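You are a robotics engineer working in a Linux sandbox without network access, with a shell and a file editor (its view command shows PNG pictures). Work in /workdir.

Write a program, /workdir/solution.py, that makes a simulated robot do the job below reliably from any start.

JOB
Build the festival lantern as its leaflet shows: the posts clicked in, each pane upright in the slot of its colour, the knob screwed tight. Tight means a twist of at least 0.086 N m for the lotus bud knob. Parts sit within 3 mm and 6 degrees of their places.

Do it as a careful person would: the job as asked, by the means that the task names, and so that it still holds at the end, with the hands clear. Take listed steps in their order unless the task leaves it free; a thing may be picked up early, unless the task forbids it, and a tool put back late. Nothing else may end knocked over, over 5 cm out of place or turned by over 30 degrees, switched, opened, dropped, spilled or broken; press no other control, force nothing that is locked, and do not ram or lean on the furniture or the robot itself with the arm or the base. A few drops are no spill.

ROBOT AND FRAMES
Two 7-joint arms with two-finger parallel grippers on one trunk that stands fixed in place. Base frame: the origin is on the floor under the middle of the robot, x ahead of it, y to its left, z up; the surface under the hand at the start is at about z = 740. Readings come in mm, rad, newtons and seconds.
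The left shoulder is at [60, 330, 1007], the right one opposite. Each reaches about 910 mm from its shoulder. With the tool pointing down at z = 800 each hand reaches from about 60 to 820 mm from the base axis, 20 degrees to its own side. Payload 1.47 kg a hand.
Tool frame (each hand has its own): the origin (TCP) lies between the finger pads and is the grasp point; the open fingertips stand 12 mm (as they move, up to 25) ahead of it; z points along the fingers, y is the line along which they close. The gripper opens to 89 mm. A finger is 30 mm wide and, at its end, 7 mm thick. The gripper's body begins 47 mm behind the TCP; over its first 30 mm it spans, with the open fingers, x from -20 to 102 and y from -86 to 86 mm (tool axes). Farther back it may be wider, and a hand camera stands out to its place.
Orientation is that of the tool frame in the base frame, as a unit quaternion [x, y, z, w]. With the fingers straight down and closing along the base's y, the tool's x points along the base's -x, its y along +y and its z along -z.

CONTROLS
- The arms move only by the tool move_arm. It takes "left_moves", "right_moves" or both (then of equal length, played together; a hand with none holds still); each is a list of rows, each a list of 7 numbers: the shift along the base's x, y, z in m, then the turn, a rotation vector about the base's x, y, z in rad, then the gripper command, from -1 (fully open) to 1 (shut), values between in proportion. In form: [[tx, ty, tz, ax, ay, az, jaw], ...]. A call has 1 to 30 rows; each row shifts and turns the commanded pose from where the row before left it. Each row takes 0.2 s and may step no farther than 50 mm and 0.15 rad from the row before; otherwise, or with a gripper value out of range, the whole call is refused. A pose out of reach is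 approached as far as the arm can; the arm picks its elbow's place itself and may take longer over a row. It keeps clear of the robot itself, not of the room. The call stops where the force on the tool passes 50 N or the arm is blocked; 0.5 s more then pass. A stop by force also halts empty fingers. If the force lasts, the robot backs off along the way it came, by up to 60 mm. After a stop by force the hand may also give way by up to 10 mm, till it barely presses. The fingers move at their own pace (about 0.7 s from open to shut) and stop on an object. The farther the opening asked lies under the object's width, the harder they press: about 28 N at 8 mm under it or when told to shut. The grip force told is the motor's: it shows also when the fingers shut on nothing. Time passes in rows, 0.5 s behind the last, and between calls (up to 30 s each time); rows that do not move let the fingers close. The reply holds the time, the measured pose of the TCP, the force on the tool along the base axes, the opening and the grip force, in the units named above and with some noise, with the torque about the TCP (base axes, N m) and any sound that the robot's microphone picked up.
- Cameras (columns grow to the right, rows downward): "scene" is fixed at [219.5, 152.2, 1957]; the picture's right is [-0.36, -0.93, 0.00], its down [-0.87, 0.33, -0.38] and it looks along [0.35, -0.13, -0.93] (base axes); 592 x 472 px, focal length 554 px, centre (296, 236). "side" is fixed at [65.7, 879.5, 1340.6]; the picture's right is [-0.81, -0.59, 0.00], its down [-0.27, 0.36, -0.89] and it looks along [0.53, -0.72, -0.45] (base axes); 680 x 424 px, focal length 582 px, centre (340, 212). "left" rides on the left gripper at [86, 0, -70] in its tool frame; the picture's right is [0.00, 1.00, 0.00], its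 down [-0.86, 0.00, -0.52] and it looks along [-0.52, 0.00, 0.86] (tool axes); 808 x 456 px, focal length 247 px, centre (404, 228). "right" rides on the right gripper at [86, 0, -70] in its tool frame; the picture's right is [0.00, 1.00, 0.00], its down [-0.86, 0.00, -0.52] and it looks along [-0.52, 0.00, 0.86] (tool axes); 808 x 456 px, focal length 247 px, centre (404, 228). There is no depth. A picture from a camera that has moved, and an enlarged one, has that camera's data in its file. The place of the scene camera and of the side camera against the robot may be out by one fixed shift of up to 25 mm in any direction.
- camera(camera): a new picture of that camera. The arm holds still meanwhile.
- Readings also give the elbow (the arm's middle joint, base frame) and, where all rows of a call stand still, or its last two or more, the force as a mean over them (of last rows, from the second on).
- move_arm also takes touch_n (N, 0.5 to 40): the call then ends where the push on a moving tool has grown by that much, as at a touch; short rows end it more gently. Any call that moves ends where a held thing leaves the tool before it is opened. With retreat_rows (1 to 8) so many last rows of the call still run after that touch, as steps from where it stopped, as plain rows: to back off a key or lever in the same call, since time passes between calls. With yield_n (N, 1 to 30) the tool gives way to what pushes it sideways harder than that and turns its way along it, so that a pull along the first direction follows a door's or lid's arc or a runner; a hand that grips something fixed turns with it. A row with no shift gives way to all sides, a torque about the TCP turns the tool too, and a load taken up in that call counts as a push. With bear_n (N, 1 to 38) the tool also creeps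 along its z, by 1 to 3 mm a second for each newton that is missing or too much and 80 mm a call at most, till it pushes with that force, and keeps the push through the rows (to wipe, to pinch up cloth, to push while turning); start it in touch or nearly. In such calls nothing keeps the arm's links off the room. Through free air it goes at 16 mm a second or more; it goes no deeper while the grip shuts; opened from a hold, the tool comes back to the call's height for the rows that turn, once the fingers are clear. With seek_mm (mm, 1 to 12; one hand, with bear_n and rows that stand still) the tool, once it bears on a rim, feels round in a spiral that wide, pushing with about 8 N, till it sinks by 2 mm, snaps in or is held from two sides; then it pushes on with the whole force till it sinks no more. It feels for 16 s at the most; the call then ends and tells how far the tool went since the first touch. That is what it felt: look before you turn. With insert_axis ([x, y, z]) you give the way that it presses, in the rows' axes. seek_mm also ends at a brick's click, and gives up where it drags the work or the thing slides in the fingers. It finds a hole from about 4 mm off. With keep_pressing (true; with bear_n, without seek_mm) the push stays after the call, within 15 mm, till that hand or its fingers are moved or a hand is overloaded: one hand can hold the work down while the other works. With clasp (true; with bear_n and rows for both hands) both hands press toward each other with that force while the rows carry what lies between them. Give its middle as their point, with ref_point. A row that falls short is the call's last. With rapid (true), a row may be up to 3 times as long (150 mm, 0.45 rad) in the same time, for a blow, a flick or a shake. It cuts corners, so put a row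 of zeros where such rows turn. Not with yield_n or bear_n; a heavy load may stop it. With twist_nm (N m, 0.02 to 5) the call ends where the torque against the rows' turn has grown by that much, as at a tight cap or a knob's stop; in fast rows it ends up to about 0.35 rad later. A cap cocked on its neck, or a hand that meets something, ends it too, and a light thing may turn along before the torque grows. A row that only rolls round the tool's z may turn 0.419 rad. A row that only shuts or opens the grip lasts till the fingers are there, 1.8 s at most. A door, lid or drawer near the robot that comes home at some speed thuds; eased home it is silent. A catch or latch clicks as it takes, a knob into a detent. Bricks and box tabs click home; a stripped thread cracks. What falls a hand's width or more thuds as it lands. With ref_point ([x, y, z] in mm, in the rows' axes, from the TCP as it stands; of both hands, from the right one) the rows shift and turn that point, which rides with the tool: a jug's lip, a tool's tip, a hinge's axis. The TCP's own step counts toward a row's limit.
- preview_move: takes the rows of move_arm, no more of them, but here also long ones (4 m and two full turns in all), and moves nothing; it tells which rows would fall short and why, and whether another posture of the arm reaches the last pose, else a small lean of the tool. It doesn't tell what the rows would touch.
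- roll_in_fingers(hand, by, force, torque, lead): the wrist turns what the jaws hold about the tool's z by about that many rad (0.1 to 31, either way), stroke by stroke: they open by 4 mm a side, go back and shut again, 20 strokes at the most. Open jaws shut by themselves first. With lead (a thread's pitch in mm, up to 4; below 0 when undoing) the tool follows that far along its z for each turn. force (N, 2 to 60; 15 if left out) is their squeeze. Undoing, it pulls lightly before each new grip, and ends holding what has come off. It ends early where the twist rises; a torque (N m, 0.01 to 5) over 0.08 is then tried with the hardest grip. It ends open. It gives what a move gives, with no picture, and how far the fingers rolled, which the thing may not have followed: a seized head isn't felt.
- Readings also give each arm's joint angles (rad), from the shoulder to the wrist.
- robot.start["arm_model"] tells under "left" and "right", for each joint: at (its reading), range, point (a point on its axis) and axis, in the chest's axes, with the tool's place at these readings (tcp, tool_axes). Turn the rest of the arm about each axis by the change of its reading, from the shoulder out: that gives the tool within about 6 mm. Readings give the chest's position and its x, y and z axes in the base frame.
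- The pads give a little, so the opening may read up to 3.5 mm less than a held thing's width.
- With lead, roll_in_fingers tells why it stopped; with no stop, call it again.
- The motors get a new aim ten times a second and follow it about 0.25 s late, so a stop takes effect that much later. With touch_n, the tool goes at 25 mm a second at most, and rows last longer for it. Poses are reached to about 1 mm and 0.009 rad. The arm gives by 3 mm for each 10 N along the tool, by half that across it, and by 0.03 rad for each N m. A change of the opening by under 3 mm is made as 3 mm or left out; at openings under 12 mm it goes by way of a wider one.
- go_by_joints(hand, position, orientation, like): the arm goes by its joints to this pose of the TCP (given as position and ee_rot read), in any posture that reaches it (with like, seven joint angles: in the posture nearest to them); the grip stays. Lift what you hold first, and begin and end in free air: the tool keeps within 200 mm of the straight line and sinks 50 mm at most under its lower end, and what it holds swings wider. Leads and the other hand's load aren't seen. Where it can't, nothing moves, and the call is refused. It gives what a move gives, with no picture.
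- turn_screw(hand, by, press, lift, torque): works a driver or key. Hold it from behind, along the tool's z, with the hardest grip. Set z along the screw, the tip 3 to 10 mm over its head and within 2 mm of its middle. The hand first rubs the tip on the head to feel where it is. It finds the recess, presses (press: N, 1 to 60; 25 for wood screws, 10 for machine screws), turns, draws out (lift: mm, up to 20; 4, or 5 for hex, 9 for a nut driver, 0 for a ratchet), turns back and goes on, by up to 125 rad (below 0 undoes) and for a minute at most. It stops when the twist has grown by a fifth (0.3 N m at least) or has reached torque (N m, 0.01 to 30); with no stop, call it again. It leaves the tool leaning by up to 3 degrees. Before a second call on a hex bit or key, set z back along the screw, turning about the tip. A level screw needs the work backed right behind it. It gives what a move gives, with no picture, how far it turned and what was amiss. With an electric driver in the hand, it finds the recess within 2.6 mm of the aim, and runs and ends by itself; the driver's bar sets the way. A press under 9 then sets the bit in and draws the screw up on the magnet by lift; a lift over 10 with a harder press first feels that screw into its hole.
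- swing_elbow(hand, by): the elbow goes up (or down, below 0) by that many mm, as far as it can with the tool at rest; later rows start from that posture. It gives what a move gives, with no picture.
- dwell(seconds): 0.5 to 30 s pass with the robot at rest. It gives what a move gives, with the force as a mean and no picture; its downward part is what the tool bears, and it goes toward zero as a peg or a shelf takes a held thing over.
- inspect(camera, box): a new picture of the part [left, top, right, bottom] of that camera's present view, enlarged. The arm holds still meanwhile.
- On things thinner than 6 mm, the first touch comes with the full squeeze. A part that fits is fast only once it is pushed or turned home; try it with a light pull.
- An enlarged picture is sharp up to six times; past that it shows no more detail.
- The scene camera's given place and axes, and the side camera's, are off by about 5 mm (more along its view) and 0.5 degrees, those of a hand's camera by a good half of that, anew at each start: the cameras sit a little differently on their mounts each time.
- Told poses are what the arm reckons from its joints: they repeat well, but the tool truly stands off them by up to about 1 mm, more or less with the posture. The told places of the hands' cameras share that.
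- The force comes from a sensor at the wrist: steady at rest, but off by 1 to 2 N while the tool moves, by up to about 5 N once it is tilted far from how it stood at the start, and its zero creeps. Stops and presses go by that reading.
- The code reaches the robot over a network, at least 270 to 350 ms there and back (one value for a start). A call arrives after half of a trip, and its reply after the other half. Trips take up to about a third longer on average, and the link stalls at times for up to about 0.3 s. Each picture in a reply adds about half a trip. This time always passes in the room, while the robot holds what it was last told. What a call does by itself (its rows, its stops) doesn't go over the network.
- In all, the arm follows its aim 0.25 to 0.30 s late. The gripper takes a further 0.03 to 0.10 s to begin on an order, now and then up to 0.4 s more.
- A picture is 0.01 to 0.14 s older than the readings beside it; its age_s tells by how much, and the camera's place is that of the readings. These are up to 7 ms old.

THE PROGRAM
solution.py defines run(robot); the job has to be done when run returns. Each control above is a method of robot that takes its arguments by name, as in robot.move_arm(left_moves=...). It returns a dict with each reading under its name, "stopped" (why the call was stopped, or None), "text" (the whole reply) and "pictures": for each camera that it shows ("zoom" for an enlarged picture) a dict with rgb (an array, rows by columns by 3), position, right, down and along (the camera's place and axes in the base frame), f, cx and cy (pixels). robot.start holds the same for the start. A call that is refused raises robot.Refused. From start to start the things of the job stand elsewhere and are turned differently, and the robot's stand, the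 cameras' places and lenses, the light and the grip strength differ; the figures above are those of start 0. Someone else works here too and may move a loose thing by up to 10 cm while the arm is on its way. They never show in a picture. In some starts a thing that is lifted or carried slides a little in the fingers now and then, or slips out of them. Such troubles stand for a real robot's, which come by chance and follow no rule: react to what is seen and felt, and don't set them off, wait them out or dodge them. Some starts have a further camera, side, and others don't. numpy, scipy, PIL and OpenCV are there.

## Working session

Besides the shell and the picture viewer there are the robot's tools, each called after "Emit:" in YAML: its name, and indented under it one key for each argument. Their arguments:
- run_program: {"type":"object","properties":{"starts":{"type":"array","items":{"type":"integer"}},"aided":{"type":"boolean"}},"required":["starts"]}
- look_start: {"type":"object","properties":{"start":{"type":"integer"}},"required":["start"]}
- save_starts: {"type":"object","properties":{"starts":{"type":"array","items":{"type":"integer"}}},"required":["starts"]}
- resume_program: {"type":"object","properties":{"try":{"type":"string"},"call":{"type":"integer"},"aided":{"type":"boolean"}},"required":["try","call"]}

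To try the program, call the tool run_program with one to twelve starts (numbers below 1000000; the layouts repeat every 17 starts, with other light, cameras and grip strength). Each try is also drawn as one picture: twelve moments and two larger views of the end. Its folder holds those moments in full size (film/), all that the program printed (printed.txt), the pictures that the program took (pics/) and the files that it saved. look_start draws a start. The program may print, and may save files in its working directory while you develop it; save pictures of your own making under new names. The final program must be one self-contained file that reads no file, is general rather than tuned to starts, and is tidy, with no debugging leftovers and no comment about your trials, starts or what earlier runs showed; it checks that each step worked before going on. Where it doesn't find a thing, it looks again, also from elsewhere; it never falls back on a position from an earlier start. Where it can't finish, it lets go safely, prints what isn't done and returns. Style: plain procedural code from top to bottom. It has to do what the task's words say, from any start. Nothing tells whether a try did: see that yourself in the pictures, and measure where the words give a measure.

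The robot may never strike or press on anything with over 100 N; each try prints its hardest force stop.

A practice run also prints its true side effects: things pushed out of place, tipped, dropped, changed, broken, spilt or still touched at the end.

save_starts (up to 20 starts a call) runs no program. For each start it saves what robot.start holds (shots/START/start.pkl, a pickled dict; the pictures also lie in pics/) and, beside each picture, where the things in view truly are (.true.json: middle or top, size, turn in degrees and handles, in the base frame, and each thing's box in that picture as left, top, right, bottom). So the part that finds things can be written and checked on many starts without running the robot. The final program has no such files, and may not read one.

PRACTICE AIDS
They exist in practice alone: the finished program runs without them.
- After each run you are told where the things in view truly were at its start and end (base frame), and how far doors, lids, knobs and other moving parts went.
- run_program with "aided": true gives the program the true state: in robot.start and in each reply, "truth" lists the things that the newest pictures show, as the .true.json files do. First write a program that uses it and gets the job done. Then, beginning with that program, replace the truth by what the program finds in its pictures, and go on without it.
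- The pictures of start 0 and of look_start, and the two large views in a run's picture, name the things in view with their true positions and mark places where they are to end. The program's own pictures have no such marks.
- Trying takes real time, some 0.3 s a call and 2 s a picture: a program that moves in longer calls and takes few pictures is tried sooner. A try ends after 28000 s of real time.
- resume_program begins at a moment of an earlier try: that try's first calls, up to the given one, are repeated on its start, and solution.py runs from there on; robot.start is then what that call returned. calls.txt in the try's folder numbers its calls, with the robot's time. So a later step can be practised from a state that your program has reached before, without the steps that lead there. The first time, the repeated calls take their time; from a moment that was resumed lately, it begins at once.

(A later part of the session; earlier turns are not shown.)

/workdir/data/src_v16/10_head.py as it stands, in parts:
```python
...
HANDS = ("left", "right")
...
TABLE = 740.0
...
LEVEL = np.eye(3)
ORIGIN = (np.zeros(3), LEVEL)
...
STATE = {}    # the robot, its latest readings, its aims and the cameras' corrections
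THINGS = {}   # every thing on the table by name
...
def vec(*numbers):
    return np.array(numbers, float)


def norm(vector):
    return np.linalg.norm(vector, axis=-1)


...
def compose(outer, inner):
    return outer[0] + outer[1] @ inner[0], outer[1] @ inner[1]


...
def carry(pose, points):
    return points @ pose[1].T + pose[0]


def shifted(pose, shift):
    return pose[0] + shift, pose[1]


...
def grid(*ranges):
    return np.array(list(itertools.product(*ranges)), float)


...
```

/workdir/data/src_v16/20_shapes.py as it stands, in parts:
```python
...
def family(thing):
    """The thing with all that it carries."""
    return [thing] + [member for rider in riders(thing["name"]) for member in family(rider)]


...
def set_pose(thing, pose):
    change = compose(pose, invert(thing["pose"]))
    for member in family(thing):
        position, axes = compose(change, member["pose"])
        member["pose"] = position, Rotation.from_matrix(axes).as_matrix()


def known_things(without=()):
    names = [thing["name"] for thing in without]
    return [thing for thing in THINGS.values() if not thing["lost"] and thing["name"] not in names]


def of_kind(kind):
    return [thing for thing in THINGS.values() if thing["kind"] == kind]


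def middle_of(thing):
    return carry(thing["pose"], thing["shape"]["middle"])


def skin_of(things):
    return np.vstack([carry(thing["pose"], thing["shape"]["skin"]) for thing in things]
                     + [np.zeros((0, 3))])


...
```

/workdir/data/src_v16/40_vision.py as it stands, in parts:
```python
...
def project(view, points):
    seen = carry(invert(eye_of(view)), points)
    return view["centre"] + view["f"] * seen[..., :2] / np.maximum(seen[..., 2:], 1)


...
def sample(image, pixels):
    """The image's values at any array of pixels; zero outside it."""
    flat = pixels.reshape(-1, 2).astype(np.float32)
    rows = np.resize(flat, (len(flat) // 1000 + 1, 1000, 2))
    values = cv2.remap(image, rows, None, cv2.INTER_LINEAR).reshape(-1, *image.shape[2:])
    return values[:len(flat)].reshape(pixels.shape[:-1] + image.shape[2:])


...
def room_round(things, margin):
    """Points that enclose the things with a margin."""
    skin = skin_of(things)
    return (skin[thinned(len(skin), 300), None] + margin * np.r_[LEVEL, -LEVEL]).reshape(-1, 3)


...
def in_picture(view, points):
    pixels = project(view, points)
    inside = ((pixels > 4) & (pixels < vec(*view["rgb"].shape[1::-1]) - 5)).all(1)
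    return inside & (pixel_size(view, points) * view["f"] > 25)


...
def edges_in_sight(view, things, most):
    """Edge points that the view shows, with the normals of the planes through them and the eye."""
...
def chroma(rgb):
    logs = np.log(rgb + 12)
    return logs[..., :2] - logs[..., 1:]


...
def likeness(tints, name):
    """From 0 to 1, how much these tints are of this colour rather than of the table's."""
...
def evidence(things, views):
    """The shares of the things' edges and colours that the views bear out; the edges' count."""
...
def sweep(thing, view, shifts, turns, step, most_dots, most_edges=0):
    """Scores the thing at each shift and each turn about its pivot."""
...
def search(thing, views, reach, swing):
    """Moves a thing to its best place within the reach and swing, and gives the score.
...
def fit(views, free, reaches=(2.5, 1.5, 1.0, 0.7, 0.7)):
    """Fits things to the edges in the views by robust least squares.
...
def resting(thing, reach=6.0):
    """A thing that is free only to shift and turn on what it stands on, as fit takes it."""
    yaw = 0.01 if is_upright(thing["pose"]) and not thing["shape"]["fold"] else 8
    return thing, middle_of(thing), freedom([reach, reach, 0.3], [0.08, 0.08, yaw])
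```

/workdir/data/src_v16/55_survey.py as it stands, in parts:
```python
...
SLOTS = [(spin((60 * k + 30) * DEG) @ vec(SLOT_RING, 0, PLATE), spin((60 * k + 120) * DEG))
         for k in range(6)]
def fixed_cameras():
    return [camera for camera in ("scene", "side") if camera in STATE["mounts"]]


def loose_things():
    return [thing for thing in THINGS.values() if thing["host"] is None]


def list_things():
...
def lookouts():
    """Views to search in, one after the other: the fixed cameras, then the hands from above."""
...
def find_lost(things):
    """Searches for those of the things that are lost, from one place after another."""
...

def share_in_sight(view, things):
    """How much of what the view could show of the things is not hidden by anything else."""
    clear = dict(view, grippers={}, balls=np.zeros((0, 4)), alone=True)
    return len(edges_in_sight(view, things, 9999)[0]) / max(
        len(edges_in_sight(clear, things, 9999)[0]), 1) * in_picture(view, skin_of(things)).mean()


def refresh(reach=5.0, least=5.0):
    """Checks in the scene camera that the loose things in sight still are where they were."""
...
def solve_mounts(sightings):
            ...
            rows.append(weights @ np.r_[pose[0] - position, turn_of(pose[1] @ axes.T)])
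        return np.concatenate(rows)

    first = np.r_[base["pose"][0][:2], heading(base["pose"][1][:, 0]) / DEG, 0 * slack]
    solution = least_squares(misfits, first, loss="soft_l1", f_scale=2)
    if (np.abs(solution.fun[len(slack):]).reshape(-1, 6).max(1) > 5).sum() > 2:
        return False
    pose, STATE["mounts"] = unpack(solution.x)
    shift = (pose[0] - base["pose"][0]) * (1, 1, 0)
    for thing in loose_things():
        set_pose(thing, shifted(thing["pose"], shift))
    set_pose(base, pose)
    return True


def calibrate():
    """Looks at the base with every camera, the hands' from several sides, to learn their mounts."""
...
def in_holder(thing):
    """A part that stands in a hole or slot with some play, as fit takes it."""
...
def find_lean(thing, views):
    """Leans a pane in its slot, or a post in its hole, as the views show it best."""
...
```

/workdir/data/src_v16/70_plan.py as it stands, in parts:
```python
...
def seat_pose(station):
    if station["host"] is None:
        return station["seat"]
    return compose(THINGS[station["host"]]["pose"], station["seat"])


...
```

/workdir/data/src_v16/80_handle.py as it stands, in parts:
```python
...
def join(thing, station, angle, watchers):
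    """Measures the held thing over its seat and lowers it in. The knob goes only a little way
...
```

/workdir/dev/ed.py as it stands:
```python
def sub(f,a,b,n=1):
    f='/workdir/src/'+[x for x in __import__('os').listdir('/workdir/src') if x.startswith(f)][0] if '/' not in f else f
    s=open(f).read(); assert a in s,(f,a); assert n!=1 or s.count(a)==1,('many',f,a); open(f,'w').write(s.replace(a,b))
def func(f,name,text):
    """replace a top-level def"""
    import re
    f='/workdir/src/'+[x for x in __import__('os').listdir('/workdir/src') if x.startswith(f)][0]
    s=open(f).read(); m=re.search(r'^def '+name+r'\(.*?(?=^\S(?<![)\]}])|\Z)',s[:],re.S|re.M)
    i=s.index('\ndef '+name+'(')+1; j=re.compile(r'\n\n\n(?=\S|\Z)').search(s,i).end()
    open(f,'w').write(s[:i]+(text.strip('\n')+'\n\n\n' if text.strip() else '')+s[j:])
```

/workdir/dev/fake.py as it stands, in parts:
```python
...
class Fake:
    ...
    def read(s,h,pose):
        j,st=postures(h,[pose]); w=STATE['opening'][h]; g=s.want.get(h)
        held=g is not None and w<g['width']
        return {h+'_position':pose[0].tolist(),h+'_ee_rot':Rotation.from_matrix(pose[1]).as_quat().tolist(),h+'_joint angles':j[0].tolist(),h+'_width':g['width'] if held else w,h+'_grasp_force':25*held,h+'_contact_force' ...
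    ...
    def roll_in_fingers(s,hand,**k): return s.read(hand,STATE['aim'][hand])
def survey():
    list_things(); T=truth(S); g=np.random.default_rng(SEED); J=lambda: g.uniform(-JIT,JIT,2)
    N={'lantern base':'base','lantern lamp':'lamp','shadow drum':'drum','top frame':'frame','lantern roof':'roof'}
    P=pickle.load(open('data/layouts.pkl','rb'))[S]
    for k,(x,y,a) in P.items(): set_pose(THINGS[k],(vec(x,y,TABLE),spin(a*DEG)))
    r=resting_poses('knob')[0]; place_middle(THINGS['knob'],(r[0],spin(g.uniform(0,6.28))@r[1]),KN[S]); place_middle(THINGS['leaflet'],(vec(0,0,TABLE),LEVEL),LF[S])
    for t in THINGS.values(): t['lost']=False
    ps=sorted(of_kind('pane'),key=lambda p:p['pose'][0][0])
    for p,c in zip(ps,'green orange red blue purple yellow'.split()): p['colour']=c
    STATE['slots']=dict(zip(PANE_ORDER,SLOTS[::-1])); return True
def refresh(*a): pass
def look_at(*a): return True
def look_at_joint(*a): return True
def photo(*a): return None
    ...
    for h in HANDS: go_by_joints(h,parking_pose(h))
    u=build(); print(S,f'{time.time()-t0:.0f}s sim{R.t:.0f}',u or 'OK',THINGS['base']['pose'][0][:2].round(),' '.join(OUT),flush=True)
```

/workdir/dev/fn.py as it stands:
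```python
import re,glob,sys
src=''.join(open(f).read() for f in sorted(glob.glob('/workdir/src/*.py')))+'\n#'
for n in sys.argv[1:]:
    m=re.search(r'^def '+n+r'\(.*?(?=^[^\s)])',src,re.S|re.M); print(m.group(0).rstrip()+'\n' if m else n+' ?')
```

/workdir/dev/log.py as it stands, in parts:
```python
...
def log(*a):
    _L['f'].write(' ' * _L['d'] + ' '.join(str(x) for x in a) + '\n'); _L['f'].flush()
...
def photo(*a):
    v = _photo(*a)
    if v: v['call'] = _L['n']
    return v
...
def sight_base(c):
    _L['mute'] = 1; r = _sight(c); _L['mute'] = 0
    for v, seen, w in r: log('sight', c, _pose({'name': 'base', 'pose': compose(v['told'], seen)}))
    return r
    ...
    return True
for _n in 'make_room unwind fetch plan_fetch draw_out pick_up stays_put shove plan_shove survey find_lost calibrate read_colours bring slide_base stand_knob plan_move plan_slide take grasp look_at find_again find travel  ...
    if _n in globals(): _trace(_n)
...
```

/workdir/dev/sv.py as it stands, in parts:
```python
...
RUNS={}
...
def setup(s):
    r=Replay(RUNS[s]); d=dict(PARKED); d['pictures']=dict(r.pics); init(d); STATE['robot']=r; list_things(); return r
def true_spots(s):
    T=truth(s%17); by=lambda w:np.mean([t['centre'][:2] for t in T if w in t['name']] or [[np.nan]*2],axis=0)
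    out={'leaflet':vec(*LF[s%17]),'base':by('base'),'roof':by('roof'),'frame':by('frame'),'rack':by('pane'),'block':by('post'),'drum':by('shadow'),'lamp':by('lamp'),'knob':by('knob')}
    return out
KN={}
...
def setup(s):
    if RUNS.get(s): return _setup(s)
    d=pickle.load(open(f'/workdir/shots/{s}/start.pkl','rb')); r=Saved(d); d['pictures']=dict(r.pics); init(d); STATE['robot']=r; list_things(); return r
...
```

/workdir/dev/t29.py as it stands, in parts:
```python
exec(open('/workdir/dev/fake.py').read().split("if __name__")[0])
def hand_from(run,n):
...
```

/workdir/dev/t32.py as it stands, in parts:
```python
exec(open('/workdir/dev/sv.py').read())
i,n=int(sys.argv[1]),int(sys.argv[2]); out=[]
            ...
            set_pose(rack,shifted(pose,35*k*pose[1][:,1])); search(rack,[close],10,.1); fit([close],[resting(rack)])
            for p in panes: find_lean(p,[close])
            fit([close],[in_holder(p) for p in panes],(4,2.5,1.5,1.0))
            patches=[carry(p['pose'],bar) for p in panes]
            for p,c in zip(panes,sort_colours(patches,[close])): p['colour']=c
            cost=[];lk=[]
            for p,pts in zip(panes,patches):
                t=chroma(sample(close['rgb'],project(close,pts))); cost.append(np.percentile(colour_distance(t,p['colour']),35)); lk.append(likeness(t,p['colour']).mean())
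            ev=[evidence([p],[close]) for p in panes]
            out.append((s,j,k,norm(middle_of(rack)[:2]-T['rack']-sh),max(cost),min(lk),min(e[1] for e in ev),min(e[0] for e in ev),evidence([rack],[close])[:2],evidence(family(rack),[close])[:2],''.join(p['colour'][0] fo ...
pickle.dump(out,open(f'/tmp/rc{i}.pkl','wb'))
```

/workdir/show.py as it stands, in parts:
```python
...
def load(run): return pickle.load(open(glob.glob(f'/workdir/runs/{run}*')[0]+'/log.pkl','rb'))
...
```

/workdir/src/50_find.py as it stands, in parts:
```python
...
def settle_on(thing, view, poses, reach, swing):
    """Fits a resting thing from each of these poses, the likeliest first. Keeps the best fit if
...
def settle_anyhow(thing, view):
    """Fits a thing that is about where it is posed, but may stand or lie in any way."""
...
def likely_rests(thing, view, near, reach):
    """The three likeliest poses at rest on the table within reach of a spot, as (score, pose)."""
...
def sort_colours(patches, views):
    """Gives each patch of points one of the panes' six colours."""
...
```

View /workdir/v/a.png

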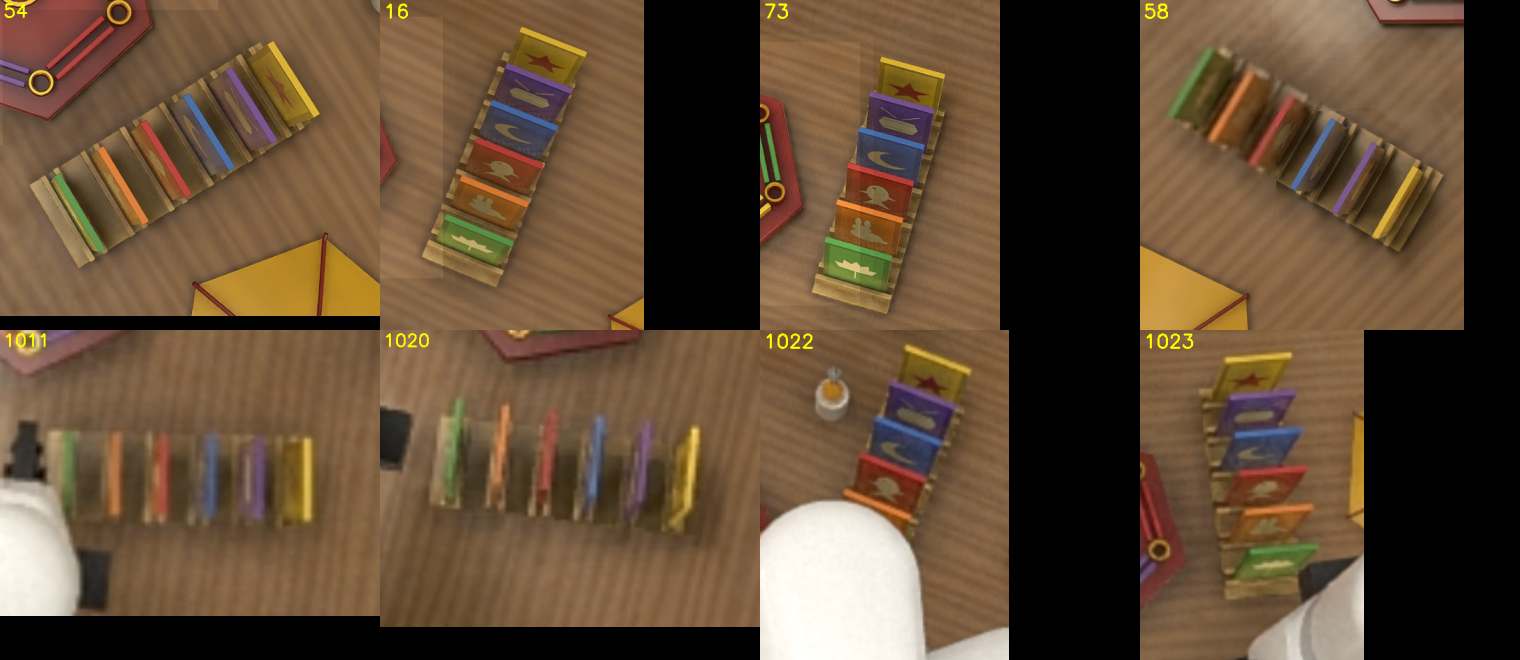

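```bash
cd /workdir && python3 - <<'E'
s=open('dev/t32.py').read()
s=s.replace("""            cost=[];lk=[]
""","""            for p in panes: find_lean(p,[close])
            fit([close],[in_holder(p) for p in panes],(4,2.5,1.5,1.0))
            patches=[carry(p['pose'],bar) for p in panes]
            cost=[];lk=[]
""").replace("""            fit([close],[in_holder(p) for p in panes],(4,2.5,1.5,1.0))
            patches=[carry(p['pose'],bar) for p in panes]
            for p,c""","""            patches=[carry(p['pose'],bar) for p in panes]
            for p,c""").replace("time.time()-t0))","time.time()-t0,np.array(ev)[:,:2],np.array(lk),np.array([sweep(p,close,np.zeros((1,3)),np.zeros((1,3)),1.0,150,250)[0,0] for p in panes])))")
open('dev/t32.py','w').write(s)
E
export OMP_NUM_THREADS=1 OPENBLAS_NUM_THREADS=1; time (python3 dev/t32.py 0 2 & python3 dev/t32.py 1 2; wait)
cat > /tmp/a.py <<'E'
import pickle,numpy as np
R=sum((pickle.load(open(f'/tmp/rc{k}.pkl','rb')) for k in (0,1)),[])
M={'fam+min':lambda r:sum(r[9])+.5*(r[7]+r[6]+r[5]),'min ev':lambda r:r[12].sum(1).min(),'mean ev':lambda r:r[12].sum(1).mean(),'min sweep':lambda r:r[14].min(),'mean sweep':lambda r:r[14].mean(),
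'min(ev+bar)':lambda r:(r[12].sum(1)+r[13]).min(),'min(edge+bar)':lambda r:(r[12][:,0]+r[13]).min(),'min+mean(ev+bar)':lambda r:(r[12].sum(1)+r[13]).min()+(r[12].sum(1)+r[13]).mean(),'min+mean ev':lambda r:r[12].sum(1).min()+r[12].sum(1).mean(),'minbar':lambda r:r[13].min(),
'min merit':lambda r:(r[12][:,0]+r[14]).min()}
for n,m in M.items():
    d=[]
    for s in {r[0] for r in R}:
        g=[m(r) for r in R if r[0]==s and r[3]<16]; b=[m(r) for r in R if r[0]==s and r[3]>=16]
        if g: d.append((round(float(max(g)-max(b)),2),s))
    print(n,sorted(d)[:6],'right min',[round(float(x),2) for x in sorted(m(r) for r in R if r[3]<16 and r[0]<1000)[:3]],'alias max',round(max(m(r) for r in R if 100>r[3]>16),2),'far max',round(max(m(r) for r in R if r[3]>100),2))
E
python3 /tmp/a.py
```

```text
fam+min [(-0.09, 1011), (-0.03, 1018), (-0.0, 1010), (0.05, 1025), (0.17, 58), (0.19, 22)] right min [1.49, 1.5, 1.56] alias max 1.66 far max 0.98
min ev [(-0.5, 1010), (-0.1, 1006), (-0.01, 1021), (0.06, 65), (0.06, 1025), (0.07, 1018)] right min [0.79, 0.8, 0.82] alias max 0.91 far max 0.58
mean ev [(-0.24, 1018), (-0.16, 1010), (-0.1, 1025), (-0.09, 65), (-0.03, 1019), (-0.02, 22)] right min [1.12, 1.13, 1.16] alias max 1.66 far max 0.78
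min sweep [(-0.09, 1025), (-0.03, 73), (-0.01, 1010), (0.12, 1017), (0.15, 1006), (0.16, 22)] right min [0.3, 0.43, 0.49] alias max 0.48 far max 0.2
mean sweep [(-0.17, 22), (-0.09, 16), (-0.09, 1010), (-0.09, 1018), (-0.08, 1025), (-0.07, 53)] right min [0.65, 0.67, 0.78] alias max 1.26 far max 0.48
min(ev+bar) [(-0.33, 1010), (0.18, 1006), (0.23, 1011), (0.33, 73), (0.33, 1025), (0.35, 78)] right min [1.06, 1.11, 1.11] alias max 0.93 far max 0.7
min(edge+bar) [(-0.33, 1010), (0.08, 1018), (0.13, 65), (0.14, 58), (0.16, 1006), (0.19, 73)] right min [0.84, 0.88, 0.9] alias max 0.93 far max 0.55
min+mean(ev+bar) [(-0.07, 1010), (0.26, 1006), (0.32, 65), (0.32, 1025), (0.4, 1011), (0.41, 1018)] right min [2.78, 2.95, 2.98] alias max 3.34 far max 1.73
min+mean ev [(-0.38, 1010), (-0.14, 1018), (-0.09, 1006), (-0.05, 1025), (-0.03, 65), (0.11, 1021)] right min [1.92, 1.96, 2.03] alias max 2.57 far max 1.3
minbar [(-0.04, 1011), (0.02, 1020), (0.07, 58), (0.07, 1002), (0.07, 1012), (0.09, 1034)] right min [0.13, 0.19, 0.22] alias max 0.2 far max 0.13
min merit [(-0.53, 1010), (-0.17, 1025), (-0.1, 1018), (-0.09, 73), (-0.04, 65), (0.03, 1006)] right min [0.95, 0.99, 1.03] alias max 1.39 far max 0.64
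real	2m12.248s
user	4m9.198s
sys	0m0.375s
```

```bash
cd /workdir && sed -n 95,262p src/60_move.py; sed -n 70,155p src/30_arm.py
```

```text
    return max(norm(now[0] - goal[0]), 100 * norm(turn_of(now[1] @ goal[1].T)))


def eased(hand, goal):
    """A goal drawn a little toward the hand: the joints stick, so full corrections overshoot."""
    error = goal[0] - tool_pose(hand)[0]
    return shifted(goal, -np.clip(0.6 * error, -0.35, 0.35))


def go_exactly(hand, goal, within=0.8, **options):
    for _ in range(3):
        if off_goal(hand, goal) > within and not go(hand, eased(hand, goal), **options):
            return False
    return off_goal(hand, goal) < 3


def clearances(hand, tree, poses, width, load):
    """The room round hand, arm and load at each pose; far below zero where one is out of reach."""
    joints, strain = postures(hand, poses)
    if strain.max() > max(1.03, postures(hand, [tool_pose(hand)])[1][0] + 0.03):
        return np.full(len(poses), -99.0)
    gaps = arm_gaps(tree, hand, joints)
    for k, pose in enumerate(poses):
        gaps[k] = min(gaps[k], hand_gap(tree, pose, width), *table_gaps(pose, width))
        if len(load):
            points = carry(pose, load)
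            gaps[k] = min(gaps[k], load_gap(tree, points), points[:, 2].min() - TABLE)
    return gaps


def raised(hand, pose, height, by_leaning):
    """The pose lifted to a height and, to stay in reach there, drawn in or leant outward."""
    pose = shifted(pose, max(height - pose[0][2], 0) * UP)
    outward = spin(split_axes(hand, pose)[0]) @ vec(1, 0, 0)
    options = [(pose[0], turn(0.08 * k * np.cross(outward, UP)) @ pose[1]) if by_leaning
               else shifted(pose, -15 * k * outward) for k in range(12)]
    return options[np.argmin(np.maximum(postures(hand, options)[1], 0.85))]


def detours(hand, start, goal):
    """Lists of poses to pass on the way: none, ever higher ones, then ones behind or beside."""
    yield []
    for height, by_leaning in itertools.product(range(860, 1200, 45), (False, True)):
        if height > min(start[0][2], goal[0][2]) + 15:
            yield [raised(hand, pose, height, by_leaning) for pose in (start, goal)]
    for back, aside, pose in itertools.product((60, 0, 120), (200, 0), (goal, start)):
        stops = [backed(pose, back), shifted(backed(pose, back), vec(0, SIDE[hand] * aside, 0))]
        yield stops[::-1] if pose is goal else stops


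def plan_route(hand, goal):
    """The poses to pass on a clear way to the goal, the lowest such way; None without one."""
    start, best = tool_pose(hand), (0.0, None)
    held = [member for thing in riders(hand) for member in family(thing)]
    load = carry(invert(start), skin_of(held))
    load, tree = load[thinned(len(load), 500)], obstacles(hand, held)
    width = STATE[hand + "_width"] if held else STATE["opening"][hand]
    at_ends = [max(clearances(hand, tree, [pose], width, load)[0], 1) for pose in (start, goal)]
    for stops in detours(hand, start, goal):
        stops = [start, *stops, goal]
        poses = [pose for a, b in zip(stops, stops[1:]) for pose in swept(hand, a, b, 14)]
        positions = np.array([pose[0] for pose in poses])
        wanted = np.min([0.75 * gap + 0.12 * norm(positions - end[0])
                         for gap, end in zip(at_ends, (start, goal))], axis=0).clip(max=22)
        share = (clearances(hand, tree, poses, width, load) / wanted).min()
        if share >= 1:
            return stops[1:]
        best = max(best, (share, stops[1:]), key=lambda pair: pair[0])
    return best[1] if best[0] > 0.4 else None


def follow_route(hand, goal):
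    """Takes the hand to a pose by a clear way. False if it did not get there. It lifts off what
    it bumps into, and then feels its way for a while."""
    stops = plan_route(hand, goal)
    if stops is None:
        return False
    poses = []
    for start, end in zip([STATE["aim"][hand]] + stops, stops):
        poses += swept(hand, start, end, 40) + [end]
    wary = any(STATE["time"] - moment < 90 for moment in STATE["bumps"])
    through = play(hand, poses, **({"touch_n": 10} if wary else {}))
    if norm(force_on(hand)) > 11 or any(why in str(STATE["stopped"]) for why in ("force", "block")):
        STATE["bumps"].append(STATE["time"])
        STATE["aim"][hand] = tool_pose(hand)
        go(hand, shifted(tool_pose(hand), 10 * UP), touch_n=10)
        return False
    if through and off_goal(hand, goal) > 4:
        STATE["aim"][hand] = tool_pose(hand)
    return through and go_exactly(hand, goal, 1.5)


def parking_pose(hand):
    return vec(420, SIDE[hand] * 700, 1040), tool_axes(SIDE[hand] * 0.8)


def drift(hand):
    """How far each joint is from the elbow-up posture that the plans count on."""
    return np.abs(postures(hand, [tool_pose(hand)])[0][0] - STATE[hand + "_joint angles"])


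def is_wound_up(hand):
    """Whether shoulder or wrist have turned over, or the wrist is so straight that it may."""
    off = drift(hand)
    return off[0] > 0.9 or off[4] > 1.2 or STATE[hand + "_joint angles"][5] < 0.3


def unwind(hand):
    """Takes an arm that is stuck, by its joints, to an easy posture high over where it is. The
    hand swings wide on that way, so it is lifted first."""
    go(hand, raised(hand, tool_pose(hand), 1060, False), touch_n=10)
    outward = (tool_pose(hand)[0] - shoulder(hand)) * (1, 1, 0)
    spot = shoulder(hand) + unit(outward) * np.clip(norm(outward), 400, 520)
    return go_by_joints(hand, (vec(*spot[:2], 1060), tool_axes(heading(outward))))


def park(hand):
    """Takes the hand out of the way of the other and of the cameras, and unwinds its arm."""
    goal = parking_pose(hand)
    if off_goal(hand, goal) > 10 and not follow_route(hand, goal):
        if STATE["stopped"]:
            return False
        stuck = fell_short() or postures(hand, [tool_pose(hand)])[1][0] > 1
        if stuck and norm(tool_pose(hand)[0] - goal[0]) >= 200 and unwind(hand):
            follow_route(hand, goal)
    if norm(tool_pose(hand)[0] - goal[0]) < 200 and (drift(hand).max() > 0.4
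                                                     or off_goal(hand, goal) > 10):
        go_by_joints(hand, goal)
    return off_goal(hand, goal) < 10


def travel(hand, goal):
    """Takes the hand to a pose, by way of its parking place where the arm must be unwound."""
    if not riders(hand) and norm(goal[0] - tool_pose(hand)[0]) > 100 and is_wound_up(hand):
        park(hand)
    if follow_route(hand, goal):
        return True
    return (not STATE["stopped"] and is_wound_up(hand) and park(hand)
            and follow_route(hand, goal))


def go_by_joints(hand, goal):
    """Brings the arm to a pose in free air, in the elbow-up posture."""
    like = postures(hand, [goal])[0][0]
    try:
        note(STATE["robot"].go_by_joints(
            hand=hand, position=goal[0].tolist(), like=like.tolist(),
            orientation=Rotation.from_matrix(goal[1]).as_quat().tolist()))
    except STATE["robot"].Refused:
        return False
    STATE["aim"][hand] = tool_pose(hand)
    return off_goal(hand, goal) < 10


def take_stock(robot):
    """Sets up the state from the robot's start."""
    STATE.clear()
    THINGS.clear()
    draw_shapes()
    note(robot.start)
    read_arm_model(robot.start)
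    STATE.update({"robot": robot, "gains": {}, "bumps": [], "opening": dict.fromkeys(HANDS, OPEN),
                  "aim": {hand: tool_pose(hand) for hand in HANDS},
                  "mounts": dict.fromkeys(robot.start["pictures"], ORIGIN)})
    STATE["first views"] = {camera: make_view(camera, picture)
                            for camera, picture in robot.start["pictures"].items()}


    across = norm(points[:, 4] - shoulder(other_hand(hand)))
    strain = np.max([(stretch - 546) / 100, (330 - stretch) / 100, (365 - across) / 100,
                     (0.75 - room) / 0.55], 0)
    return joints, np.maximum(strain, 0) + 2 * (norm(error) > 0.006)


def arm_balls(hand, joints):
    """For rows of joint angles: the middles and radii of balls that cover forearm and wrist."""
    points, directions, position, axes = arm_links(hand, joints)
    elbow, wrist, outward = points[:, 3], points[:, 4], SIDE[hand] * directions[:, 5]
    middles = [elbow + t * (wrist - elbow) for t in np.linspace(0, 1, 7)]
    middles += [wrist + 62 * outward, wrist + 50 * outward + 0.2 * (elbow - wrist)]
    middles += [position - back * axes[:, :, 2] for back in (160, 200, 240, 275)]
    return np.stack(middles, 1), vec(62, 56, 52, 50, 48, 48, 48, 42, 42, 44, 45, 46, 46)


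def fingertip(width):
    """How far the fingers' ends stand ahead of the TCP at this opening."""
    return math.sqrt(55 ** 2 - (width / 2 - 9) ** 2) - 30


def hand_boxes(width):
    """The lowest and highest corners of boxes in the tool frame that cover the gripper: four for
    the fingers' ends, four for their links, then the palm, the body and the camera."""
    half, tip, boxes = width / 2, fingertip(width), []
    for thick, low, high in ((8, tip - 18, tip), (14, tip - 38, tip - 18),
                             (27, tip - 55, tip - 38), (53 - 0.12 * width, -80, tip - 55)):
        boxes.append([-15, half, low, 15, half + thick, high])
        boxes.append([-15, -half - thick, low, 15, -half, high])
    boxes += [[-22, -38, -80, 22, 38, -47], [-33, -42, -150, 33, 42, -77],
              [-58, -22, -122, -30, 22, -79], [20, -9, -135, 85, 9, -88],
              [76, -17, -102, 112, 17, -61]]
    return np.array(boxes, float).reshape(-1, 2, 3)


def gripper_skin(hand):
    """Points all over a gripper as it stands."""
    clouds = []
    for low, high in hand_boxes(STATE[hand + "_width"]):
        points = grid(*[np.linspace(a, b, int((b - a) / 9) + 2) for a, b in zip(low, high)])
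        clouds.append(points[((points == low) | (points == high)).any(1)])
    return carry(tool_pose(hand), np.vstack(clouds))


def obstacles(hand, without=(), parked=False):
    """What a hand must keep off: the things' skins and, unless it will be parked, the other arm."""
    clouds, other = [skin_of(known_things(without))], other_hand(hand)
    if not parked:
        middles, radii = arm_balls(other, np.array([STATE[other + "_joint angles"]]))
        around = unit(grid(*[(-1, -0.3, 0.3, 1)] * 3))
        clouds += [middle + (radius + 15) * around for middle, radius in zip(middles[0], radii)]
        clouds.append(gripper_skin(other))
    return cKDTree(np.vstack(clouds))


def hand_gap(tree, pose, width):
    """The gripper's least distance from the obstacles, up to 40 mm."""
    near = tree.query_ball_point(carry(pose, vec(25, 0, -55)), 150)
    if not near:
        return 40.0
    points = carry(invert(pose), tree.data[near]).astype(np.float32)
    gap = 40.0
    for low, high in hand_boxes(width).astype(np.float32):
        outside = np.maximum(np.maximum(low - points, points - high), 0)
        gap = min(gap, math.sqrt(np.einsum("ij,ij->i", outside, outside).min()))
    return gap


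def table_gaps(pose, width):
    """The heights over the table of the fingers' ends and of the rest of the gripper."""
    up = pose[1][2]
    lowest = pose[0][2] - TABLE + (hand_boxes(width) * up).min(1).sum(1)
    return lowest[:4].min(), lowest[4:].min()


def arm_gaps(tree, hand, joints):
    """For rows of joint angles: the arm's least distance from the obstacles and the table."""
    middles, radii = arm_balls(hand, joints)
    distance = np.minimum(tree.query(middles, distance_upper_bound=150)[0], middles[..., 2] - TABLE)
    return (distance - radii).min(1)


def load_gap(tree, points):
    return min(tree.query(points, distance_upper_bound=40)[0].min(), 40.0)
```

```bash
cd /workdir && cat > /tmp/e.py <<'E'
exec(open('/workdir/dev/ed.py').read())
func('50','find','''def has_room(thing):
    """Whether a thing, as it is posed, keeps out of what is known to stand on the table."""
    skin = skin_of([thing])[:, :2]
    hulls = [ConvexHull(skin_of([other])[:, :2]).equations
             for other in known_things([thing]) if other["host"] is None]
    return all(((skin @ hull[:, :2].T + hull[:, 2]).max(1) < -3).mean() < 0.2 for hull in hulls)


def close_views(thing, view, margin, near=ORIGIN[0], reach=2000.0):
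    """Poses a thing at one likely spot of a view after another, and gives that part enlarged."""
    start = thing["pose"]
    for score, pose in likely_rests(thing, view, near, reach):
        set_pose(thing, pose)
        if score > 0.3 and has_room(thing) and share_in_sight(view, family(thing)) > 0.3:
            close = photo(view["camera"], room_round(family(thing), margin))
            if close:
                yield close
    set_pose(thing, start)


def find(thing, view, near=ORIGIN[0], reach=2000.0):
    """Looks for a thing on all the table that the view shows, then closely at likely spots."""
    return any(settle_anyhow(thing, close) for close in close_views(thing, view, 20, near, reach))
''')
func('55','share_in_sight','')
sub('50','def has_room(thing):','''def share_in_sight(view, things):
    """How much of what the view could show of the things is not hidden by anything else."""
    clear = dict(view, grippers={}, balls=np.zeros((0, 4)), alone=True)
    return len(edges_in_sight(view, things, 9999)[0]) / max(
        len(edges_in_sight(clear, things, 9999)[0]), 1) * in_picture(view, skin_of(things)).mean()


def has_room(thing):''')
func('55','read_colours','''def fill_rack(pose, view):
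    """Fits the full rack from a pose, leans its panes and tells their colours. Gives how well the
    view shows the least of them."""
    rack, panes = THINGS["rack"], of_kind("pane")
    top = grid(range(-26, 27, 2), (-1, 0, 1), [118])
    set_pose(rack, pose)
    for pane in panes:
        pane.update(colour=None, pose=seat_pose(pane["station"]), lost=False)
    search(rack, [view], 10, 0.1)
    fit([view], [resting(rack)])
    for pane in panes:
        find_lean(pane, [view])
    for pane, colour in zip(panes, sort_colours([carry(p["pose"], top) for p in panes], [view])):
        pane["colour"] = colour
        find_lean(pane, [view])
    fit([view], [in_holder(pane) for pane in panes], (4, 2.5, 1.5, 1.0))
    tints = [chroma(sample(view["rgb"], project(view, carry(p["pose"], top)))) for p in panes]
    return min(sum(evidence([pane], [view])[:2]) + likeness(tint, pane["colour"]).mean()
               for pane, tint in zip(panes, tints))


def find_rack():
    """The rack looks much the same one slot further on: it is where six colours of panes show."""
    rack = THINGS["rack"]
    for view in lookouts():
        for close in close_views(rack, view, 55):
            poses = [shifted(rack["pose"], shift * rack["pose"][1][:, 1]) for shift in (0, -35, 35)]
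            if fill_rack(max(poses, key=lambda pose: fill_rack(pose, close)), close) > 0.9:
                rack["lost"] = False
                return True
            for pane in of_kind("pane"):
                pane.update(colour=None, pose=seat_pose(pane["station"]), lost=True)
    return False


def read_slots():
    """Tells the colours of the base's slots."""
    base = THINGS["base"]
    view = photo("scene", room_round([base], 10))
    fit([view], [resting(base)])
    rails = grid(range(-24, 25, 2), (-5.2, 5.2), [11.8])
    patches = [carry(compose(base["pose"], slot), rails) for slot in SLOTS]
    STATE["slots"] = dict(zip(sort_colours(patches, [view]), SLOTS))
''')
func('55','survey','''def survey():
    """Learns at the base how the cameras sit, then finds everything, the large things first."""
    for _ in range(3):
        list_things()
        if not (find_lost([THINGS["leaflet"], THINGS["base"]]) and calibrate()):
            continue
        THINGS["leaflet"]["lost"] = True
        if all(find_rack() if thing["kind"] == "rack" else find_lost([thing])
               for thing in loose_things()):
            read_slots()
            return True
    return False
''')
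E
python3 /tmp/e.py; python3 dev/fn.py find_lost lookouts refresh | head -60; grep -n 'read_colours\|refresh(1' -r src dev/log.py dev/fake*.py; python3 dev/fn.py holder_station seat_pose make_station
```

```text
def find_lost(things):
    """Searches for those of the things that are lost, from one place after another."""
    views = lookouts()
    while any(thing["lost"] for thing in things):
        view = next(views, None)
        if view is None:
            return False
        for thing in things:
            if thing["lost"]:
                find(thing, view)
    return True

def lookouts():
    """Views to search in, one after the other: the fixed cameras, then the hands from above."""
    for camera in fixed_cameras():
        yield photo(camera)
    for hand in HANDS:
        park(hand)
    for camera in fixed_cameras():
        yield photo(camera)
    for hand in HANDS:
        for x, y in ((480, 120), (640, 120), (640, 400), (400, 400)):
            if travel(hand, (vec(x, SIDE[hand] * y, 1090), tool_axes(0, 0.5))):
                yield photo(hand)
        park(hand)

def refresh(reach=5.0, least=5.0):
    """Checks in the scene camera that the loose things in sight still are where they were."""
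    view = photo("scene")
    for thing in loose_things():
        if thing["lost"] or is_askew(thing) or share_in_sight(view, family(thing)) < 0.7:
            continue
        before = thing["pose"]
        if not settle_on(thing, view, [before], reach, 0.03):
            close = photo("scene", room_round(family(thing), 20))
            if not (close and settle_on(thing, close, [before], reach, 0.03)):
                find(thing, view, middle_of(thing), 140)
        if norm(thing["pose"][0] - before[0]) < least:
            set_pose(thing, before)

dev/log.py:114:for _n in 'make_room unwind fetch plan_fetch draw_out pick_up stays_put shove plan_shove survey find_lost calibrate read_colours bring slide_base stand_knob plan_move plan_slide take grasp look_at find_again find travel put look_at_joint watch insert enter straighten put_back lower press screw release stand_free set_panes_upright fit_seated find_seated let_go check_seat take_hold look_over_panes find_fallen find_rolled look_round pass_over plan_passing lay_down join unscrew look_over_lantern loosen square open_lantern drag'.split() + globals().get('MORE', []):
def holder_station(holder, seat):
    return make_station(holder, seat, 16.5, 28, 42 if holder == "rack" else 20, 7.0)

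def seat_pose(station):
    if station["host"] is None:
        return station["seat"]
    return compose(THINGS[station["host"]]["pose"], station["seat"])

def make_station(host, seat, entry, rise, size, short=1.5, foot=0.0, steepest=180):
    """A seat on a host. A part meets it at the height entry and is clear of all at rise. Its own
    mouth is foot over its origin; size is half the joint's width. A touch that comes short of the
    seat by less than short counts as being in. steepest limits the tilt of the grip."""
    return {"host": host, "seat": seat, "entry": entry, "rise": rise, "size": size, "foot": foot,
            "mouth": entry + foot, "short": short, "steepest": steepest, "poor views": []}
```

```bash
cd /workdir && cat > /tmp/e.py <<'E'
exec(open('/workdir/dev/ed.py').read())
sub('55','def refresh(reach=5.0, least=5.0):','def refresh():')
sub('55','''        if not settle_on(thing, view, [before], reach, 0.03):
            close = photo("scene", room_round(family(thing), 20))
            if not (close and settle_on(thing, close, [before], reach, 0.03)):
                find(thing, view, middle_of(thing), 140)
        if norm(thing["pose"][0] - before[0]) < least:''','''        if not settle_on(thing, view, [before], 5, 0.03):
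            close = photo("scene", room_round(family(thing), 20))
            if not (close and settle_on(thing, close, [before], 5, 0.03)):
                find(thing, view, middle_of(thing), 140)
        if norm(thing["pose"][0] - before[0]) < 5:''')
sub('55','''    shift = (pose[0] - base["pose"][0]) * (1, 1, 0)
    for thing in loose_things():
        set_pose(thing, shifted(thing["pose"], shift))
''','')
sub('55','''    base = THINGS["base"]
    view = photo("scene", room_round([base], 10))
    fit([view], [resting(base)])
    rails''','''    base = THINGS["base"]
    for hand in HANDS:
        park(hand)
    view = photo("scene", room_round([base], 10))
    fit([view], [resting(base)])
    rails''')
sub('/workdir/dev/log.py','calibrate read_colours','calibrate find_rack fill_rack read_slots')
E
python3 /tmp/e.py; cat > dev/t33.py <<'E'
# whole survey offline, with an emulated calibration and the fixed cameras only
exec(open('/workdir/dev/sv.py').read())
i,n=int(sys.argv[1]),int(sys.argv[2]); S=eval(sys.argv[3]) if len(sys.argv)>3 else sorted(RUNS)
src=open('dev/fake.py').read(); exec(src[src.index('KN='):].split('\n')[0])
def park(h): return True
USED={}
def lookouts():
    for c in fixed_cameras(): USED['cam']=c; yield photo(c)
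def calibrate():
    if USED.get('done'): return False
    base=THINGS['base']; T=true_spots(s); USED['done']=1; USED['pre']=norm(middle_of(THINGS['leaflet'])[:2]-T['leaflet'])
    for c in fixed_cameras():
        for v,seen,w in sight_base(c):
            p=compose(v['told'],seen); STATE['mounts'][c]=((vec(*T['base'],TABLE)-p[0])@v['told'][1],LEVEL); USED[c]=1
    set_pose(base,(vec(*T['base'],TABLE),base['pose'][1])); return True
_find=find
def find(t,v,*a):
    r=_find(t,v,*a)
    if r and v['camera']!='scene': NOTE.append(t['name']+':side')
    return r
_fr=fill_rack
def fill_rack(*a):
    r=_fr(*a); USED['rack']=r; USED['rackcam']=a[1]['camera']; return r
for s in S[i::n]:
    r=setup(s); USED.clear(); NOTE=[]; t0=time.time(); ok=survey(); T=true_spots(s); T['knob']=vec(*KN[s%17])
    if not USED.get('done'): print(s,'no leaflet/base'); continue
    if not ok:
        print(s,'FAILED',NOTE,USED,flush=True); continue
    off={k:norm(middle_of(THINGS[k])[:2]-T[k]) for k in T if not np.isnan(T[k][0])}
    bad={k:round(v) for k,v in off.items() if v>(30 if k=='leaflet' else 16 if k in('knob','rack') else 10)}
    cols=''.join(p['colour'][0] for p in sorted(of_kind('pane'),key=lambda p:p['pose'][0][0]))
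    if bad or NOTE or cols!='gorbpy' or USED['rack']<1.1 or USED['pre']>60 or USED['rackcam']!='scene' or 'side' in r.pics and 'side' not in USED and s<1000:
        print(s,bad,NOTE,cols,f"rack {USED['rack']:.2f} {USED['rackcam']} pre {USED['pre']:.0f} side",'side' in r.pics,USED.get('side'),f'{time.time()-t0:.0f}s',flush=True)
E
export OMP_NUM_THREADS=1 OPENBLAS_NUM_THREADS=1; time (python3 dev/t33.py 0 2 '[s for s in sorted(RUNS) if s<1000]' & python3 dev/t33.py 1 2 '[s for s in sorted(RUNS) if s<1000]'; wait)
```

```text
16 {'knob': 18} [] gorbpy rack 1.08 scene pre 1 side True None 25s
21 {} [] gorbpy rack 2.09 scene pre 24 side True None 23s
22 {'block': 11} [] gorbpy rack 1.32 scene pre 7 side True None 28s
30 {} [] gorbpy rack 2.08 scene pre 8 side True None 22s
50 {'knob': 18} [] gorbpy rack 2.04 scene pre 15 side True 1 21s
54 {'block': 12} [] gorbpy rack 2.22 scene pre 29 side True 1 19s
55 {'leaflet': 31} ['leaflet:side'] gorbpy rack 2.17 scene pre 14 side True None 24s
56 {'block': 10} [] gorbpy rack 2.11 scene pre 30 side True None 22s
57 {} [] gorbpy rack 1.97 scene pre 13 side True None 22s
58 {'block': 11} [] gorbpy rack 1.50 scene pre 15 side True 1 24s
59 {'block': 11} [] gorbpy rack 2.16 scene pre 22 side True 1 22s
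60 {'knob': 16} [] gorbpy rack 1.99 scene pre 43 side True 1 22s
61 {} [] gorbpy rack 1.27 scene pre 25 side True None 21s
62 {'block': 11} [] gorbpy rack 2.12 scene pre 21 side True 1 17s
65 {'knob': 414} [] gorbpy rack 1.45 scene pre 29 side True 1 20s
66 {'block': 13, 'knob': 17} [] gorbpy rack 2.13 scene pre 30 side True 1 18s
67 {'block': 12} [] gorbpy rack 2.26 scene pre 24 side True None 19s
71 {} [] gorbpy rack 2.02 scene pre 47 side True None 21s
73 {'block': 11} [] gorbpy rack 1.42 scene pre 36 side True 1 21s
74 {'block': 10} [] gorbpy rack 2.02 scene pre 26 side True 1 19s
75 {} [] gorbpy rack 2.29 scene pre 20 side True None 19s
76 {'block': 12} [] gorbpy rack 2.51 scene pre 23 side True None 19s
77 {'block': 13, 'knob': 21} [] gorbpy rack 2.27 scene pre 10 side True None 22s
78 {} [] gorbpy rack 1.40 scene pre 6 side True None 21s
80 {'block': 11, 'knob': 20} [] gorbpy rack 2.11 scene pre 25 side True 1 23s
81 {'block': 26} ['block:side'] gorbpy rack 2.36 scene pre 14 side True None 22s
82 {'knob': 414} [] gorbpy rack 2.27 scene pre 16 side True None 17s
84 {'knob': 20} [] gorbpy rack 2.19 scene pre 20 side True 1 19s
real	8m42.527s
user	16m42.496s
sys	0m18.242s
```

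```bash
cd /workdir && for f in runs/0{25,29,30,31,38,48}_*/log.txt; do d=$(dirname $f); [ -f $d/pics/000_side.json -o -n "$(grep -m1 'mount side' $f)" ] && echo $(basename $d) $(grep -m1 'sight side' $f | cut -c1-50) '|' $(grep -m1 'sight scene' $f | cut -c1-50) '|' $(grep -m1 'solved' $f | cut -c1-45); done | sed 's/sight //g; s/base //g; s/yaw//g' | tail -32
```

```text
029_start39 | scene [676. -76.4 751.7]  27.6 z | solved [663.3 -66.9 740. ]  27.8 z
029_start40 side [588.3 43.2 756.2]  -17.9 z | scene [582.3 54.7 765.7]  -17.8 z | solved [589. 56.7 740. ]  -17.9 z
029_start41 side [619. 19.3 750.1]  42.3 z [ | scene [616.2 42.7 757.5]  42.2 z | solved [611.5 41.8 740. ]  42.1 z
029_start42 side [519.6 0.6 755.1]  -29.5 z | scene [516.7 16.3 758. ]  -28.9 z | solved [519.6 -5.6 740. ]  -29.5 z
030_start0 side [677.6 -90.5 741.8]  22.4 z [ | scene [662. -52. 753.9]  21.1 z | solved [666.2 -49.8 740. ]  21.1 z
030_start12 side [659.4 12.3 747.7]  36.9 z [ | scene [654.8 -13.9 755. ]  35.0 z | solved [637.7 -19. 740. ]  35.0 z
030_start15 side [644.4 4.2 752. ]  21.9 z [ | scene [653. -13.6 753.7]  19.8 z | solved [663.1 -8.8 740. ]  19.5 z
030_start16 | scene [632.6 65.9 754.8]  -15.5 z | solved [628.9 53.4 740. ]  -15.7 z
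030_start2 side [529.4 -3.2 748.8]  -5.7 z [ | scene [527.3 -7.8 752.2]  -5.6 z | solved [526.9 -4.1 740. ]  -5.6 z
030_start4 side [645.6 -57.6 740.8]  -28.9 z | scene [642.2 -15.4 747.7]  -27.4 z | solved [632.6 -15.2 740. ]  -27.3 z
030_start7 side [627. 63.7 745.3]  -17.7 z | scene [597.1 39.6 761.4]  -17.5 z | solved [610.6 41.4 740. ]  -17.9 z
030_start9 side [605.7 -54.4 757.2]  51.9 z [ | scene [582.9 -64.8 756.1]  51.5 z | solved [604. -54.7 740. ]  51.8 z
031_start1 side [610.7 -87.5 753.7]  -18.0 z | scene [607.1 -99.4 762.1]  -17.7 z | solved [ 611.6 -111.3 740. ]  -17.
031_start10 | scene [674.2 -8.4 760.7]  -3.3 z | solved [664.8 -5. 740. ]  -3.4 z
031_start11 side [655.9 -33.7 755.6]  51.6 z [ | scene [659.8 -21.6 771.3]  51.2 z | solved [661.6 -20.7 740. ]  51.7 z
031_start13 side [619.4 14.9 753.5]  -35.2 z | scene [607.4 29.9 764.9]  -37.6 z | solved [615.3 32.3 740. ]  -37.9 z
031_start14 | scene [664.3 59.7 765.7]  24.6 z | solved [671. 50.2 740. ]  24.7 z
031_start3 side [636.2 -29.3 745.9]  6.9 z [- | scene [611.2 -58.1 770.9]  7.8 z [ | solved [618.5 -62. 740. ]  7.9 z [
031_start5 side [680.2 -47.9 746.2]  -31.5 z | scene [670. -63.3 757.8]  -32.3 z | solved [662.6 -65.8 740. ]  -32.3 z
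031_start8 side [548.3 -42.1 741.5]  -29.4 z | scene [519.7 -10.6 753.9]  -29.4 z | solved [519.1 -6.6 740. ]  -29.5 z
038_start51 side [670.3 -84.7 743. ]  -27.2 z | scene [664.4 -50.7 757.5]  -38.9 z | solved [664.7 -50.1 740. ]  -38.9 z
038_start55 | scene [641.3 -28.1 751.1]  32.5 z | solved [632.2 -15.5 740. ]  32.8 z
038_start56 | scene [653.3 -65.9 755.6]  27.9 z | solved [663.1 -66.2 740. ]  28.0 z
038_start57 side [582.9 55.3 754.4]  41.8 z [ | scene [594.8 52.4 757.8]  42.2 z | solved [587.7 57.2 740. ]  42.0 z
038_start58 side [619.4 8.2 739.1]  -18.2 z | scene [599.3 52.1 764.8]  -17.6 z | solved [610.7 41.4 740. ]  -18.1 z
038_start59 side [512.5 -47.1 738.6]  23.1 z [ | scene [501.4 -1. 714.9]  -16.3 z | solved [500.5 -1. 740. ]  -15.8 z
038_start60 side [600.2 -50.2 745.2]  -8.8 z [ | scene [608.2 -32.4 752.2]  -7.7 z | solved [603.7 -53.8 740. ]  -8.2 z
038_start61 side [672.8 -6.2 750.5]  -3.6 z [ | scene [682.5 1.7 772.8]  -3.8 z | solved [665.2 -5.4 740. ]  -3.4 z
038_start62 side [666.4 -30. 754.6]  -8.6 z [ | scene [652.1 -12.9 755.3]  -8.5 z | solved [661.7 -20.1 740. ]  -8.7 z
048_start75 | scene [624.7 47.3 754.8]  42.2 z | solved [611.1 41.6 740. ]  42.1 z
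048_start82 | scene [680.2 66.3 760.5]  -35.4 z | solved [671.5 51. 740. ]  -35.2 z
048_start85 side [683.5 -67.3 748.9]  26.0 z [ | scene [667.7 -51.8 765.1]  20.7 z | solved [664.8 -49.5 740. ]  21.0 z
```

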